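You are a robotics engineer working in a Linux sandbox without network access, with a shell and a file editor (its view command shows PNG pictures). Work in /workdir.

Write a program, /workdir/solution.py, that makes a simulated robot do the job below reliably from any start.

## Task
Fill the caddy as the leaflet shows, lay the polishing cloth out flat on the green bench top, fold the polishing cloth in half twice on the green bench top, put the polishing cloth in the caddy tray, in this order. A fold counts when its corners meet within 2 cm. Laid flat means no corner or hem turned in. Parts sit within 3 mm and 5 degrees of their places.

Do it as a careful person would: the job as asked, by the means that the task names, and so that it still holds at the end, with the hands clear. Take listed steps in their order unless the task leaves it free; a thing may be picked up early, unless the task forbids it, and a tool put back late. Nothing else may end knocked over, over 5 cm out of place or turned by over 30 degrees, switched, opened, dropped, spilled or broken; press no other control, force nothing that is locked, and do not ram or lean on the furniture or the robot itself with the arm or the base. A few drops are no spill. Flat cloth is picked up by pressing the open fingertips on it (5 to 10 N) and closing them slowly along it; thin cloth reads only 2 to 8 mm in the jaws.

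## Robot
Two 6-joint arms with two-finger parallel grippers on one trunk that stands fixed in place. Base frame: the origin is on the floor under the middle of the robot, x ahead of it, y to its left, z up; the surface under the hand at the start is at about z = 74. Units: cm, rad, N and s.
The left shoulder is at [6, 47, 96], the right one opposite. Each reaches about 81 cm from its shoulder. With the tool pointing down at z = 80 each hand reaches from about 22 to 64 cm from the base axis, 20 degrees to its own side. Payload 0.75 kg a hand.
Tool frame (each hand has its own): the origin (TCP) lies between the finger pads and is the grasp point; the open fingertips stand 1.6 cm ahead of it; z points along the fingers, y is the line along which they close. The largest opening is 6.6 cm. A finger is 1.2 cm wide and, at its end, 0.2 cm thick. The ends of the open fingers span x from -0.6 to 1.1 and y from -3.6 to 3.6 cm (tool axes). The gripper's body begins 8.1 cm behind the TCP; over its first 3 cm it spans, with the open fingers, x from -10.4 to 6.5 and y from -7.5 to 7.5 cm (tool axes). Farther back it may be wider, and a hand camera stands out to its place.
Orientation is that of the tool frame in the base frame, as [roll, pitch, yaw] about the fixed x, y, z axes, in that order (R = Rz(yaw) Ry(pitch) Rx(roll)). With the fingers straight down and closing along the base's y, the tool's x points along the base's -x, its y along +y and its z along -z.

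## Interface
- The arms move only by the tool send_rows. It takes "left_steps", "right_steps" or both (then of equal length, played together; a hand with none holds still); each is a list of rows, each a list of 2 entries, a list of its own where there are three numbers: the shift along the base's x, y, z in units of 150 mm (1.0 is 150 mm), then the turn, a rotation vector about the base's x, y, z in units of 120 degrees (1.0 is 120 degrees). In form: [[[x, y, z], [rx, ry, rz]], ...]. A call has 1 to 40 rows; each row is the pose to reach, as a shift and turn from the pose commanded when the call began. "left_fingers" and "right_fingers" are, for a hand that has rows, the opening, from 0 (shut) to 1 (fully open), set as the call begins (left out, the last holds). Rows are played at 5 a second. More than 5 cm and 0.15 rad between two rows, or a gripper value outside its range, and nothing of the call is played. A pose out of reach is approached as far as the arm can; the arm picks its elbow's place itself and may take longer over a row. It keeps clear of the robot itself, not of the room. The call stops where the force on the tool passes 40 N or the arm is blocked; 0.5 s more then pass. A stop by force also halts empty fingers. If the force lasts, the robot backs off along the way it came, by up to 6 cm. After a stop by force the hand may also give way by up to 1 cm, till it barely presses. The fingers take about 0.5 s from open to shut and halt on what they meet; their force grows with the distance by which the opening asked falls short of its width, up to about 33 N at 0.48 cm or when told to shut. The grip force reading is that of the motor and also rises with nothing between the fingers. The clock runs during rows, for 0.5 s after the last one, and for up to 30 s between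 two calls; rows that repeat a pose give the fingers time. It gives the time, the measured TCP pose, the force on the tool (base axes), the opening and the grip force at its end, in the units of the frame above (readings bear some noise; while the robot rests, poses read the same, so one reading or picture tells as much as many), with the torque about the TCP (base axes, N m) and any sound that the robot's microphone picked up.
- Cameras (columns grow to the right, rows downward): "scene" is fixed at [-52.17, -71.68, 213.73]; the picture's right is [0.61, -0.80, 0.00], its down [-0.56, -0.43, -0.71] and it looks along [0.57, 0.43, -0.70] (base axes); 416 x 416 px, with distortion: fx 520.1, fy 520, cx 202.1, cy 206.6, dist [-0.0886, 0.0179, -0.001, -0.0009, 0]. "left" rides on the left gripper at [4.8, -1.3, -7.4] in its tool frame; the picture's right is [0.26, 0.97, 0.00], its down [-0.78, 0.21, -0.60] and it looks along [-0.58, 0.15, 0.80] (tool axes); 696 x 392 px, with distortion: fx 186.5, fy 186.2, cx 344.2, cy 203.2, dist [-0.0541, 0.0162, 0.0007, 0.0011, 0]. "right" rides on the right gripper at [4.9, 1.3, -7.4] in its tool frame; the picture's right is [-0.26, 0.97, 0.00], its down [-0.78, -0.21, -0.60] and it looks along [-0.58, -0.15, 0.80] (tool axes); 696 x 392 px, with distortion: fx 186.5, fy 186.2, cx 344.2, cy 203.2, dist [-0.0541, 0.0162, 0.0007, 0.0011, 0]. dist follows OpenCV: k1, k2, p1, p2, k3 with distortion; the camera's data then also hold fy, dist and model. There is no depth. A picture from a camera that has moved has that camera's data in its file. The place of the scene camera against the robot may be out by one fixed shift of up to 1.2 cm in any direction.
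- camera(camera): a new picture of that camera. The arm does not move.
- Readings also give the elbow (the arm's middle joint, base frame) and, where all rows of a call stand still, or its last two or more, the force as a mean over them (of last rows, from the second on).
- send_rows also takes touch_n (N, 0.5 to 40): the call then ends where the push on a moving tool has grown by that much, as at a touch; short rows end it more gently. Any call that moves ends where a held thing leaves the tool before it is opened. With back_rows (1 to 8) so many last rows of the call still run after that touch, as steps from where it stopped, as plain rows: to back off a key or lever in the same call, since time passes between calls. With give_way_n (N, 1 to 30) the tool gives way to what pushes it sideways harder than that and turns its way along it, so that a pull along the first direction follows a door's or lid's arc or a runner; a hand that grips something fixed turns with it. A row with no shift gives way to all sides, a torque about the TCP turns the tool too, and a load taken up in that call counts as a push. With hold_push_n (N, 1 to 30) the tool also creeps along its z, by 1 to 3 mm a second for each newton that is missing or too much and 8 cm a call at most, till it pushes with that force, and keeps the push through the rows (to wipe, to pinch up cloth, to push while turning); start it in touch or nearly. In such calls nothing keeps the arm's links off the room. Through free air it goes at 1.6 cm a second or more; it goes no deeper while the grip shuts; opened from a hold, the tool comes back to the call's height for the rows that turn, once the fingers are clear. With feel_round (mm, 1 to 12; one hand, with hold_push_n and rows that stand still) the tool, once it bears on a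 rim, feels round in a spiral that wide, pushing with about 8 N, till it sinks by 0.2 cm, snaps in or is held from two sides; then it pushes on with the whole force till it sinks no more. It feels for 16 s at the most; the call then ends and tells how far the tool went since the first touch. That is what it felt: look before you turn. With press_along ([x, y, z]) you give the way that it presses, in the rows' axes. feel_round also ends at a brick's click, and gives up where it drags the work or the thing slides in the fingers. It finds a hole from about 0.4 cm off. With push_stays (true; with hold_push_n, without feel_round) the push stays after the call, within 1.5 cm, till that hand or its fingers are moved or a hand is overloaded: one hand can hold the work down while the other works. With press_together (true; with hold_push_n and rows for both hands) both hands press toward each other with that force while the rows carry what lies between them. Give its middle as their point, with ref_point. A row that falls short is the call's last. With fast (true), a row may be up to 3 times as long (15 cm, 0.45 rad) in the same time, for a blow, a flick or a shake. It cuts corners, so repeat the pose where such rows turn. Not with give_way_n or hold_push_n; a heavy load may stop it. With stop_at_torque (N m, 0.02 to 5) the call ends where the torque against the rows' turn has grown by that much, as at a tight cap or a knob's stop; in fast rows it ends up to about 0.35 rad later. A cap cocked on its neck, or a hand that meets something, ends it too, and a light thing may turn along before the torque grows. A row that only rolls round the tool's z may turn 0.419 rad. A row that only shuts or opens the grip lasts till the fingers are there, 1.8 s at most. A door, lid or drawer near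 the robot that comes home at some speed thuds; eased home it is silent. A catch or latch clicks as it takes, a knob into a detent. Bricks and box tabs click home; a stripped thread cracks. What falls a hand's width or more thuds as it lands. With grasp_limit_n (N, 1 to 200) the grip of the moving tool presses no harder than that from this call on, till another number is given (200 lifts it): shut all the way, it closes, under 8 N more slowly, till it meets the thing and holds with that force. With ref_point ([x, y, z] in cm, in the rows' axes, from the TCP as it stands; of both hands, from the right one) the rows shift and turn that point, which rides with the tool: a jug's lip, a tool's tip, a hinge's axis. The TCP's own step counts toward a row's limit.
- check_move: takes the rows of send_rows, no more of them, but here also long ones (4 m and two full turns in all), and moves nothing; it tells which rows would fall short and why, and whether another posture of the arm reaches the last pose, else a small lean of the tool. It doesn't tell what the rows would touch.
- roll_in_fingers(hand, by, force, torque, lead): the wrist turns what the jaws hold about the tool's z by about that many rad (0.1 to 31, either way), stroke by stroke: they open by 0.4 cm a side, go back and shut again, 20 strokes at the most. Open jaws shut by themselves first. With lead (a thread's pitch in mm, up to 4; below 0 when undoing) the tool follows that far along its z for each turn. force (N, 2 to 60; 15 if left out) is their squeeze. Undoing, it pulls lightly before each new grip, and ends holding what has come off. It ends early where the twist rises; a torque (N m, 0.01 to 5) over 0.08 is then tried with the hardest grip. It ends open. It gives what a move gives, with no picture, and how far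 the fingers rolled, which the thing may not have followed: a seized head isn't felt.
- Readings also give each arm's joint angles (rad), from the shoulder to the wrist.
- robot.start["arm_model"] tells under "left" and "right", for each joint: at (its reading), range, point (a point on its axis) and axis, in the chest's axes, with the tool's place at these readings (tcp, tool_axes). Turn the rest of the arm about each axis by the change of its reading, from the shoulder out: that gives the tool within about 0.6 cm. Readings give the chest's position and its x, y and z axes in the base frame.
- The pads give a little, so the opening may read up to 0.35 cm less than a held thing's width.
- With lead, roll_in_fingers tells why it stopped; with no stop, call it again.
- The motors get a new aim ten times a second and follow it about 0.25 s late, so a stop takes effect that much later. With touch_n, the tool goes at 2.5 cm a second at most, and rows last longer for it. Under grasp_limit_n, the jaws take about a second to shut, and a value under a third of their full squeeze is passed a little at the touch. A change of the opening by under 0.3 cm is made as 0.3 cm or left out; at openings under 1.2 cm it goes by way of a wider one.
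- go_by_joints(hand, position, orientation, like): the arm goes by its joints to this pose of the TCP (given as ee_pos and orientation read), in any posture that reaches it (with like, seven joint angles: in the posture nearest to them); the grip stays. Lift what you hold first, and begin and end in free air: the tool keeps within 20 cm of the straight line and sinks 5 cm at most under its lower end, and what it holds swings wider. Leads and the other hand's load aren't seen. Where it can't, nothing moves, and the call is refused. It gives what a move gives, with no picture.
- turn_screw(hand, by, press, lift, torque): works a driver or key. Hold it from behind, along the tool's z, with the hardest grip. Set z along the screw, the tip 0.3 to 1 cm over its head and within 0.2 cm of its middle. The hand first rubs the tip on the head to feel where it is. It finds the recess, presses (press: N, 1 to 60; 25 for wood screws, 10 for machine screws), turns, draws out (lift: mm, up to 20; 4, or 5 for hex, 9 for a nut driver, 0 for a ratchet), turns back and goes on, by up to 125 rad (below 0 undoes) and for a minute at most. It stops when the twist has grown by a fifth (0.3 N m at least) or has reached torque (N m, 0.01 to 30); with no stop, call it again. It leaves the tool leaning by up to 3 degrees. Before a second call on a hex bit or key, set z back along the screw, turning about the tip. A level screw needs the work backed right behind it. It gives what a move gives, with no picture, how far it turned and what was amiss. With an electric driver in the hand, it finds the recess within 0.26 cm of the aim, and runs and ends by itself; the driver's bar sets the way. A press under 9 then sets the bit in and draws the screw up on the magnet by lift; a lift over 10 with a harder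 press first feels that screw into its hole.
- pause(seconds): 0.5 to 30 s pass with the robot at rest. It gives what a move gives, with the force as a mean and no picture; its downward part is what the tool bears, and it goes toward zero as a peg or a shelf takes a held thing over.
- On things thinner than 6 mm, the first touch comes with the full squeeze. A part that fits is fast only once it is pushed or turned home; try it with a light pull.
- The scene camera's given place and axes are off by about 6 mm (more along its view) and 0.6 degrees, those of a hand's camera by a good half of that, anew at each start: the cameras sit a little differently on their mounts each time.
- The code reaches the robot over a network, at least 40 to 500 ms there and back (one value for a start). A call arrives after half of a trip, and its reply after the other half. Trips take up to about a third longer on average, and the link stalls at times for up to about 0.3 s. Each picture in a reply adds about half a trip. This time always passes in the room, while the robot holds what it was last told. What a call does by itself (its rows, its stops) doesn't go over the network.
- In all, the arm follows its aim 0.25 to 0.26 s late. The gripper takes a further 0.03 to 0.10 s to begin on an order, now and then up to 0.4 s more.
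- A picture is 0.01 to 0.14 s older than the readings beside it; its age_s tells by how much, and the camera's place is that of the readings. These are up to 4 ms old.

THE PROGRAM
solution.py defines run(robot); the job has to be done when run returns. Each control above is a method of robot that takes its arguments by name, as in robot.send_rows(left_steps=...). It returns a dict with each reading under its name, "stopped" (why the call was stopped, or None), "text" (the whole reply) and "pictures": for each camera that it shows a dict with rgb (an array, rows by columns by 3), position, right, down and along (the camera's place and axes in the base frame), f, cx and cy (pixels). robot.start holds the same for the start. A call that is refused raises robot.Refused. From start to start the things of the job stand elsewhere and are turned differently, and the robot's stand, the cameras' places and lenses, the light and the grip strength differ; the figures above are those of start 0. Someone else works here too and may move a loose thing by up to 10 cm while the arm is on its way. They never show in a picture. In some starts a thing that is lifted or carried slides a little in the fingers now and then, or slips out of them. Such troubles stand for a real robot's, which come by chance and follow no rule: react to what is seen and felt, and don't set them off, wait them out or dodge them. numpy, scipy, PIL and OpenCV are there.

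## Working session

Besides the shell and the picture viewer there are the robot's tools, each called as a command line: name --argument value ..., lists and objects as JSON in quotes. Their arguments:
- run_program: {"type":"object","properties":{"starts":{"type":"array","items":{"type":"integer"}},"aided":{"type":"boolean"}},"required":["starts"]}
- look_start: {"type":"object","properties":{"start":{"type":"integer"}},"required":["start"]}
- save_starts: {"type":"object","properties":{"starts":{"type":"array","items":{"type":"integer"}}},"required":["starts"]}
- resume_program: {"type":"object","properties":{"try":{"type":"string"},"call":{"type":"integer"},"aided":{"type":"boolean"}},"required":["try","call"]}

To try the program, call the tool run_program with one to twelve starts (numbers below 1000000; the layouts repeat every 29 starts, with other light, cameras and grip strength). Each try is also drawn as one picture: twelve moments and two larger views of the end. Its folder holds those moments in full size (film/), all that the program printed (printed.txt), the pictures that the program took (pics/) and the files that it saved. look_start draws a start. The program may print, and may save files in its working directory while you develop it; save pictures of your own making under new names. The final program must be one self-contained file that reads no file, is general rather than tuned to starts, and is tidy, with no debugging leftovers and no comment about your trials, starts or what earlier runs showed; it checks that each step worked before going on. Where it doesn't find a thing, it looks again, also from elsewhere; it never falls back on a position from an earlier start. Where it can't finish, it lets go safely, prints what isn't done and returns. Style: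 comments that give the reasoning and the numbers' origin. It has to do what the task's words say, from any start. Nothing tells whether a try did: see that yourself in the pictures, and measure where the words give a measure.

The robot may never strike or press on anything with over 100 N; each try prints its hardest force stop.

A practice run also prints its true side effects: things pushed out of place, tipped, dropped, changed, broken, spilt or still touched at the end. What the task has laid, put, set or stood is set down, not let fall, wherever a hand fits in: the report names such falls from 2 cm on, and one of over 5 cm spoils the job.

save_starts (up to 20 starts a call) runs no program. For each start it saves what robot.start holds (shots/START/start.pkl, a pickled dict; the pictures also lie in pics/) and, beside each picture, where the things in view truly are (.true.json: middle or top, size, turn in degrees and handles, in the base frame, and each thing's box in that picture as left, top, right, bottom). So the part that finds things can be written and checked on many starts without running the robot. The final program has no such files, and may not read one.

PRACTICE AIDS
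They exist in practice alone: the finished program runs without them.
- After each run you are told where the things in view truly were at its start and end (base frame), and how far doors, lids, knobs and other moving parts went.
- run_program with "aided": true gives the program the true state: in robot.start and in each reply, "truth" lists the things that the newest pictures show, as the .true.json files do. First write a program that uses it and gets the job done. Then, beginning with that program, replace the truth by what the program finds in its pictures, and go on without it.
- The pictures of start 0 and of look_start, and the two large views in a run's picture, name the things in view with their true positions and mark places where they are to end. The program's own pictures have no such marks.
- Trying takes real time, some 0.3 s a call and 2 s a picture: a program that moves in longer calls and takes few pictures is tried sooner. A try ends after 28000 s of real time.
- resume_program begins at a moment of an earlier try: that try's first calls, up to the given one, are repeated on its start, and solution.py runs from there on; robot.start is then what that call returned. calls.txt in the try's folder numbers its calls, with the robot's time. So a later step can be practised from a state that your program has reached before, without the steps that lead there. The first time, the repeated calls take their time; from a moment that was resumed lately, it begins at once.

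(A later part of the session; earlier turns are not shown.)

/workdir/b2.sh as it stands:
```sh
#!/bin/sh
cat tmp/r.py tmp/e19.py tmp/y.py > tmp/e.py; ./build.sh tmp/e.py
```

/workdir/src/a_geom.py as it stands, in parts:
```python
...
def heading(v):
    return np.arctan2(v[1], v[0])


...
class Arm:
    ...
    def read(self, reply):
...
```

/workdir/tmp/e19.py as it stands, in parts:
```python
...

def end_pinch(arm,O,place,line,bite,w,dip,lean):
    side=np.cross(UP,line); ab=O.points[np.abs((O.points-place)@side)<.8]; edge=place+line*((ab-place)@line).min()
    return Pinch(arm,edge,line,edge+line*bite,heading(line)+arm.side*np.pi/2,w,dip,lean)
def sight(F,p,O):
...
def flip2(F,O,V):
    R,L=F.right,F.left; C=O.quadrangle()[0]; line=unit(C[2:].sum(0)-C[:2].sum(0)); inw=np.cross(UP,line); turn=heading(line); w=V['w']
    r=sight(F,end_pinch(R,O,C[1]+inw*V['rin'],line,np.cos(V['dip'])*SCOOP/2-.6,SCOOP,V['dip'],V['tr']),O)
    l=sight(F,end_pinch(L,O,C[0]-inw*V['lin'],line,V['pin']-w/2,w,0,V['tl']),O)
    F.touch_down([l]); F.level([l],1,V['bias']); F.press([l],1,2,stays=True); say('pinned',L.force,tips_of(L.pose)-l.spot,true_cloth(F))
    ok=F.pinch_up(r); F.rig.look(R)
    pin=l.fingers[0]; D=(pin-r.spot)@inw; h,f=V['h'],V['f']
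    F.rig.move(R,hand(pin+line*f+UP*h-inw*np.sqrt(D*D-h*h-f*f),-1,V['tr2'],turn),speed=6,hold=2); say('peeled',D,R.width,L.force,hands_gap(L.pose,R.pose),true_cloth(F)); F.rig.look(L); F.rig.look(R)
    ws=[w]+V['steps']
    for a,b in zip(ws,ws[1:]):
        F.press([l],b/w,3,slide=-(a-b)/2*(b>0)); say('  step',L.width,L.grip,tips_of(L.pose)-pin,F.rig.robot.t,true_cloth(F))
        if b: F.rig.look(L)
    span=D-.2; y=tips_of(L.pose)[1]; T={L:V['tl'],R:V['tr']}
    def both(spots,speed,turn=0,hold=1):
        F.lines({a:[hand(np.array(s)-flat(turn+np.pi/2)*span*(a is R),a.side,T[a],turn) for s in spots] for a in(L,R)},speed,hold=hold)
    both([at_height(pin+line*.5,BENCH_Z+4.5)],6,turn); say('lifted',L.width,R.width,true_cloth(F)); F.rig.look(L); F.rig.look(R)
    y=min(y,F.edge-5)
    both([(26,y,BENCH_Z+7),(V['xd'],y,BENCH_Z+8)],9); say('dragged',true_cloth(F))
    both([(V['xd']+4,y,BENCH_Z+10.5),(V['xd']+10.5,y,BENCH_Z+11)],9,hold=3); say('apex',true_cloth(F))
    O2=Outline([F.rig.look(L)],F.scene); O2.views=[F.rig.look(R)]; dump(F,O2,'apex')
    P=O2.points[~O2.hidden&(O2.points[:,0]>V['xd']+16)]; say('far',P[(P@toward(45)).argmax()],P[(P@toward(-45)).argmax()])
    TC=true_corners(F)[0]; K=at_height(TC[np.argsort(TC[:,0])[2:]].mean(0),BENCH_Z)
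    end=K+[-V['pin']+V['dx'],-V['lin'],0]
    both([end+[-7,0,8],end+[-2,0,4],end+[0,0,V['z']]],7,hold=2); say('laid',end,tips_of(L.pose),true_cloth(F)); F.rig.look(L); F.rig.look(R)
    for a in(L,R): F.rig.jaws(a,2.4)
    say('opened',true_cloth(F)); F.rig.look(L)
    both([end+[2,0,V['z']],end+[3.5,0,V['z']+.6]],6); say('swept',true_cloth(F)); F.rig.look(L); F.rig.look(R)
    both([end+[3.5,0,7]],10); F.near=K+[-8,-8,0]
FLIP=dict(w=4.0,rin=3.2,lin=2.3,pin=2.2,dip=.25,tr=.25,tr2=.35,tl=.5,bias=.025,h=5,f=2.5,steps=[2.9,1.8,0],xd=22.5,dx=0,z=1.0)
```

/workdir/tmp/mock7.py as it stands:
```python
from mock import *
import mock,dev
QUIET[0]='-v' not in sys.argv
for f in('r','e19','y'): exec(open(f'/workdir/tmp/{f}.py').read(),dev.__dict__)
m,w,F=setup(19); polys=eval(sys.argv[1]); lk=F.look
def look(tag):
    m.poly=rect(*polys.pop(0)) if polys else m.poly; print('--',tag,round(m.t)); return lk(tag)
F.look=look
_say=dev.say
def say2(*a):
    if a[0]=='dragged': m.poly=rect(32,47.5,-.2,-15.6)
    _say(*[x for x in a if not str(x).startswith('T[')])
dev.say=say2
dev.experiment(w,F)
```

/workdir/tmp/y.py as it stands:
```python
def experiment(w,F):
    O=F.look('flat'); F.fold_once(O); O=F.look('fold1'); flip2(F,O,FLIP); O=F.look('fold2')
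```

```bash
cd /workdir; python3 - <<'E'
s=open('tmp/e19.py').read()
s=s.replace("def end_pinch(arm,O,place,line,bite,w,dip,lean):","def end_pinch(arm,O,place,line,bite,w,dip,lean,skew=0):")
s=s.replace("edge+line*bite,heading(line)+arm.side*np.pi/2,w,dip,lean)","edge+line*bite,heading(line)+arm.side*(np.pi/2-skew),w,dip,lean)")
s=s.replace("SCOOP,V['dip'],V['tr']),O)","SCOOP,V['dip'],V['tr'],V['skew']),O)")
s=s.replace("dip=.25,tr=.25,tr2=.35,tl=.5","dip=.21,skew=.27,tr=.13,tr2=.27,tl=.5").replace("T={L:V['tl'],R:V['tr']}\n    def both","T={L:V['tl'],R:V['tr2']}\n    def both")
open('tmp/e19.py','w').write(s)
E
./b2.sh; cd tmp; python3 mock7.py "[(28.6,60,3.6,-27.8),(27.5,59,.8,-14.6),(31,47,0,-15.5)]" -v 2>&1 | tail -n +14
```

```text
Traceback (most recent call last):
  File "/workdir/tmp/mock7.py", line 14, in <module>
    dev.experiment(w,F)
    ~~~~~~~~~~~~~~^^^^^
  File "<string>", line 2, in experiment
  File "<string>", line 67, in flip2
  File "<string>", line 63, in sight
AssertionError: rate
```

```bash
cd /workdir; wc -l src/*.py tmp/e19.py tmp/y.py tmp/r.py
```

```text
   375 src/a_geom.py
   163 src/b_view.py
   180 src/c_caddy.py
    24 src/cam.py
   339 src/d_bottle.py
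    73 src/dbg.py
   143 src/e_scene.py
    37 src/expbase.py
   167 src/f_plan.py
   129 src/g_work.py
   212 src/h_fill.py
   147 src/i_cloth.py
   294 src/j_hands.py
   298 src/k_spread.py
    33 src/kin.py
   109 src/l_fold.py
    93 tmp/e19.py
     2 tmp/y.py
    16 tmp/r.py
  2834 total
```

```bash
cd /workdir; cat tmp/e19.py tmp/y.py tmp/r.py; cat b2.sh build.sh
```

```text
CAL=[[([-0.00255, -0.00234, 0.00928, -0.03808, 0.01309, 0.04958], [-0.08832, 0.22305, -0.02794, -0.00614, -0.00121, -0.00085]), ([0.01649, -0.00275, -0.00483, -0.01813, -0.0139, 0.0219], [0.21473, 0.11439, 0.1387, 0.00138, 0.00067, 0.0002])], [44.1882, 19.6898, 0.0124]]
def fold_y(F,O,x=31.0):
    corners=O.quadrangle()[0]
    middles=[far+unit(near-far)*SIDE/2 for near,far in (corners[[0,3]],corners[[1,2]])]
    line=unit(middles[1]-middles[0])
    left,right=F.take_sides(O,[Pinch(arm,m,line*arm.side,m+line*arm.side*1.4,heading(line),SCOOP) for arm,m in zip(F.rig.arms,middles)])
    length=(SIDE-SCOOP)/2; span=norm(right.spot-left.spot)+.3; y=min(F.edge+1,1.5)-1.4
    ends=[np.array([x,y-a,BENCH_Z]) for a in(0,span)]
    F.lay([glide(e,AHEAD,length,3)+[e+.9*UP] for e in ends],(-np.pi/2,)*2)
    F.release({arm:-2.5*AHEAD for arm in F.rig.arms}); F.near=(ends[0]+ends[1])/2+4*AHEAD
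def scoop_at(F,arm,O,place,inward,dip,out=.6,opening=4.5,yaw=None):
    line=np.cross(UP,inward); ab=O.points[np.abs((O.points-place)@line)<1]; edge=place+inward*((ab-place)@inward).min()
    ps=[Pinch(arm,edge,inward,edge+inward*(np.cos(dip)*opening/2-out),heading(inward)+s*np.pi/2,opening,dip) for s in(1,-1)]
    p=min(ps,key=F.rate) if yaw is None else min(ps,key=lambda p:abs(wrap(p.yaw-yaw)))
    say('scoop',p.spot,np.degrees([p.yaw,p.tilt]),F.rate(p))
    return F.take(p,O,10.0)
def leaning(p,spot,dip,turn=0):
    return on_tips(spot,rot_z(turn)@rot_of(np.cross(p.across,UP)*(dip-p.dip))@p.pose[1])
def flip(F,O,V):
    R,L=F.right,F.left; C=O.quadrangle()[0]; a,b=[C[i]+(C[j]-C[i])*V['at'] for i,j in((0,3),(1,2))]; way=unit(b-a)
    p=scoop_at(F,R,O,a,way,V['dip'],yaw=0); b=b+(p.tip-a)@np.diag([1,0,0]); Dd=(b-p.tip)@way-2*1.65-.3
    pose=lambda d,h,l:leaning(p,p.hold+way*(d if d<15 else Dd-(28-d))+UP*h,l)
    for k,seg in enumerate(V['path']):
        F.rig.move(R,*[pose(*s) for s in seg],speed=V.get('speed',9),hold=1); say('seg',k,R.width,true_cloth(F))
        if V.get('pics'):
            F.rig.look(R)
            if k: F.work.go(L,aimed([35,-14,77],32,-1.3,62),opening=0); F.rig.look(L)
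    d,h,l=V['path'][-1][-1]
    F.rig.move(R,pose(d+.3,h,l),opening=2.4,speed=6,hold=2); say('open',true_cloth(F))
    F.rig.move(R,pose(d+3,h+1,l),pose(d+4,h+8,l),speed=7); F.rig.look(R); F.near=(a+3*b)/4
LOW=dict(at=.5,dip=.1,pics=1,path=[[(1.5,2.8,-.2),(5,3.8,-.6)],[(12,4,-.75)],[(20,3.5,-.75)],[(26,2.2,-.75),(28,1.0,-.75)]])
def main(robot):
    w,F=resumed(robot,CAL,19); seat(w); F.near=F.spot(43,15,0)
    experiment(w,F)
def seat(w):
    for b in w.scene.bottles: b.base,b.axis,b.seated=w.scene.hole(b),UP,True
def hand(spot,side,tilt,turn=0):
    """jaws closing along x (turned), body outward by tilt, camera inward"""
    return on_tips(spot,tool(turn+side*np.pi/2,-tilt))
def ridge(F,O,V):
    R,L=F.right,F.left; C=O.quadrangle()[0]; hem,sp=(C[0]+C[3])/2,(C[1]+C[2])/2; line=unit(C[2:].sum(0)-C[:2].sum(0)); inw=np.cross(UP,line); turn=heading(line)
    p=F.sighted(Pinch(R,sp,inw,sp+inw*V['inset'],heading(-inw),V['w'],lean=V['tr']),O,C[[1,2]])
    F.pinch_up(p); F.rig.look(R)
    W=(hem-sp)@inw; hem=p.tip+inw*W; h=V['h']; l=W-V['inset']-.8; top=p.spot+inw*(.8+l-np.sqrt(l*l-h*h)+V.get('slack',0))+UP*h
    F.rig.move(R,hand(top,-1,V['tr2'],turn),speed=7,hold=2); say('raised',R.width,true_cloth(F)); F.rig.look(R)
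    if V.get('pics'):
        for tg,d,y,t in((hem+UP*1,19,heading(-inw),55),(hem-inw*3+UP*2,23,-.85,58)):
            F.work.go(L,aimed(tg,d,y,t),opening=6.6); F.rig.look(L)
    at=at_height(hem-inw*V['in'],BENCH_Z+V['z']); F.work.go(L,hand(at+UP*8+inw*9,1,V['tl'],turn),opening=V['w2'])
    F.work.go(L,hand(at+UP*5+inw*2,1,V['tl'],turn),opening=V['w2']); F.rig.look(L)
    F.rig.move(L,hand(at,1,V['tl'],turn),speed=7,hold=1); F.rig.settle(L,hand(at,1,V['tl'],turn),.15,2); F.rig.look(L); F.rig.shut(L); say('left',L.width,true_cloth(F)); F.rig.look(L)
    span=norm(tips_of(R.pose)-tips_of(L.pose)); say('span',span,hands_gap(L.pose,R.pose))
    length=SIDE/2-V['w']/2; y=min(F.edge-1,.5)-V['in']
    ends=[np.array([V['x'],y-d,BENCH_Z]) for d in(0,span)]
    F.lay([glide(e,AHEAD,length,V['drag'])+[e+1.0*UP] for e in ends],(np.pi/2,-np.pi/2),V['lean']); F.rig.look(L); say('gap',hands_gap(L.pose,R.pose))
    F.release({a:-2.5*AHEAD for a in F.rig.arms},2.4); F.near=ends[0]+[6,-4,0]
RIDGE={'inset':.7,'w':4.5,'tr':.35,'tr2':.35,'tl':.42,'h':8,'in':3.2,'z':.4,'w2':5.5,'x':32,'drag':4,'lean':.5,'pics':1}

def end_pinch(arm,O,place,line,bite,w,dip,lean,skew=0):
    side=np.cross(UP,line); ab=O.points[np.abs((O.points-place)@side)<.8]; edge=place+line*((ab-place)@line).min()
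    return Pinch(arm,edge,line,edge+line*bite,heading(line)+arm.side*(np.pi/2-skew),w,dip,lean)
def sight(F,p,O):
    assert np.isfinite(F.rate(p)),'rate'
    sh,fit=O.shift_in(F.hover(p,6),p.tip,5.5); say('  sight',p.arm.name,sh[:2],fit,p.spot,np.degrees(p.tilt)); return p.moved(p.tip+sh)
def flip2(F,O,V):
    R,L=F.right,F.left; C=O.quadrangle()[0]; line=unit(C[2:].sum(0)-C[:2].sum(0)); inw=np.cross(UP,line); turn=heading(line); w=V['w']
    r=sight(F,end_pinch(R,O,C[1]+inw*V['rin'],line,np.cos(V['dip'])*SCOOP/2-.6,SCOOP,V['dip'],V['tr'],V['skew']),O)
    l=sight(F,end_pinch(L,O,C[0]-inw*V['lin'],line,V['pin']-w/2,w,0,V['tl']),O)
    F.touch_down([l]); F.level([l],1,V['bias']); F.press([l],1,2,stays=True); say('pinned',L.force,tips_of(L.pose)-l.spot,true_cloth(F))
    ok=F.pinch_up(r); F.rig.look(R)
    pin=l.fingers[0]; D=(pin-r.spot)@inw; h,f=V['h'],V['f']
    F.rig.move(R,hand(pin+line*f+UP*h-inw*np.sqrt(D*D-h*h-f*f),-1,V['tr2'],turn),speed=6,hold=2); say('peeled',D,R.width,L.force,hands_gap(L.pose,R.pose),true_cloth(F)); F.rig.look(L); F.rig.look(R)
    ws=[w]+V['steps']
    for a,b in zip(ws,ws[1:]):
        F.press([l],b/w,3,slide=-(a-b)/2*(b>0)); say('  step',L.width,L.grip,tips_of(L.pose)-pin,F.rig.robot.t,true_cloth(F))
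        if b: F.rig.look(L)
    span=D-.2; y=tips_of(L.pose)[1]; T={L:V['tl'],R:V['tr2']}
    def both(spots,speed,turn=0,hold=1):
        F.lines({a:[hand(np.array(s)-flat(turn+np.pi/2)*span*(a is R),a.side,T[a],turn) for s in spots] for a in(L,R)},speed,hold=hold)
    both([at_height(pin+line*.5,BENCH_Z+4.5)],6,turn); say('lifted',L.width,R.width,true_cloth(F)); F.rig.look(L); F.rig.look(R)
    y=min(y,F.edge-5)
    both([(26,y,BENCH_Z+7),(V['xd'],y,BENCH_Z+8)],9); say('dragged',true_cloth(F))
    both([(V['xd']+4,y,BENCH_Z+10.5),(V['xd']+10.5,y,BENCH_Z+11)],9,hold=3); say('apex',true_cloth(F))
    O2=Outline([F.rig.look(L)],F.scene); O2.views=[F.rig.look(R)]; dump(F,O2,'apex')
    P=O2.points[~O2.hidden&(O2.points[:,0]>V['xd']+16)]; say('far',P[(P@toward(45)).argmax()],P[(P@toward(-45)).argmax()])
    TC=true_corners(F)[0]; K=at_height(TC[np.argsort(TC[:,0])[2:]].mean(0),BENCH_Z)
    end=K+[-V['pin']+V['dx'],-V['lin'],0]
    both([end+[-7,0,8],end+[-2,0,4],end+[0,0,V['z']]],7,hold=2); say('laid',end,tips_of(L.pose),true_cloth(F)); F.rig.look(L); F.rig.look(R)
    for a in(L,R): F.rig.jaws(a,2.4)
    say('opened',true_cloth(F)); F.rig.look(L)
    both([end+[2,0,V['z']],end+[3.5,0,V['z']+.6]],6); say('swept',true_cloth(F)); F.rig.look(L); F.rig.look(R)
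    both([end+[3.5,0,7]],10); F.near=K+[-8,-8,0]
FLIP=dict(w=4.0,rin=3.2,lin=2.3,pin=2.2,dip=.21,skew=.27,tr=.13,tr2=.27,tl=.5,bias=.025,h=5,f=2.5,steps=[2.9,1.8,0],xd=22.5,dx=0,z=1.0)
def experiment(w,F):
    O=F.look('flat'); F.fold_once(O); O=F.look('fold1'); flip2(F,O,FLIP); O=F.look('fold2')
RUN=int(os.path.basename(os.getcwd())[:3]) if os.path.basename(os.getcwd())[:3].isdigit() else int(os.environ.get('RUN',19))
def resumed(robot,cal,cy):
    robot.start['pictures']={c:robot.camera(camera=c)['pictures'][c] for c in('left','right')}
    w=Workplace(robot)
    for a,(o,m) in zip(w.rig.arms,cal[0]): a.offsets,a.mount=np.array(o),np.array(m); a.goal=a.pose
    w.scene=Scene(w.rig.arms,np.array(cal[1])); w.scene.front=24.8
    robot.frame=(w.scene.caddy.copy(),np.array([44.3,cy,74]),np.eye(3))
    return w,Folding(w)
def grab(F,p,steps=1,scoop=0.0,dip=0.0):
    """pinch with options; returns the spot where the jaws ended"""
    a=p.arm; pose=on_tips(p.spot,rot_of(np.cross(p.across,UP)*dip)@p.pose[1]); pose=lifted(pose,dip*p.opening/2-(.1 if dip else 0))
    F.lines({a:[lifted(pose,1.2)]},9,hold=1); F.rig.settle(a,lifted(pose,1.2),.25,2); F.lines({a:[lifted(pose,-.15)]},4,hold=1,free=False)
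    F.press([p],1,5); say('  pressed',tips_of(a.pose)-p.spot,a.force[2])
    for k in range(steps):
        F.press([p],1-(k+1)/steps,3,slide=-scoop*p.opening/2/steps); say('   step',a.width,a.grip,tips_of(a.pose)-p.spot,F.rig.robot.t)
    say('  shut',true_cloth(F)); F.lines({a:[lifted(a.pose,2.5)]},6,hold=1); say('  up',a.width,a.grip,true_cloth(F))
#!/bin/sh
cat tmp/r.py tmp/e19.py tmp/y.py > tmp/e.py; ./build.sh tmp/e.py
#!/bin/sh
cat src/[a-z]_*.py src/dbg.py "$1" > solution.py && python3 -m py_compile solution.py && (python3 -m pyflakes solution.py 2>/dev/null | head)
```

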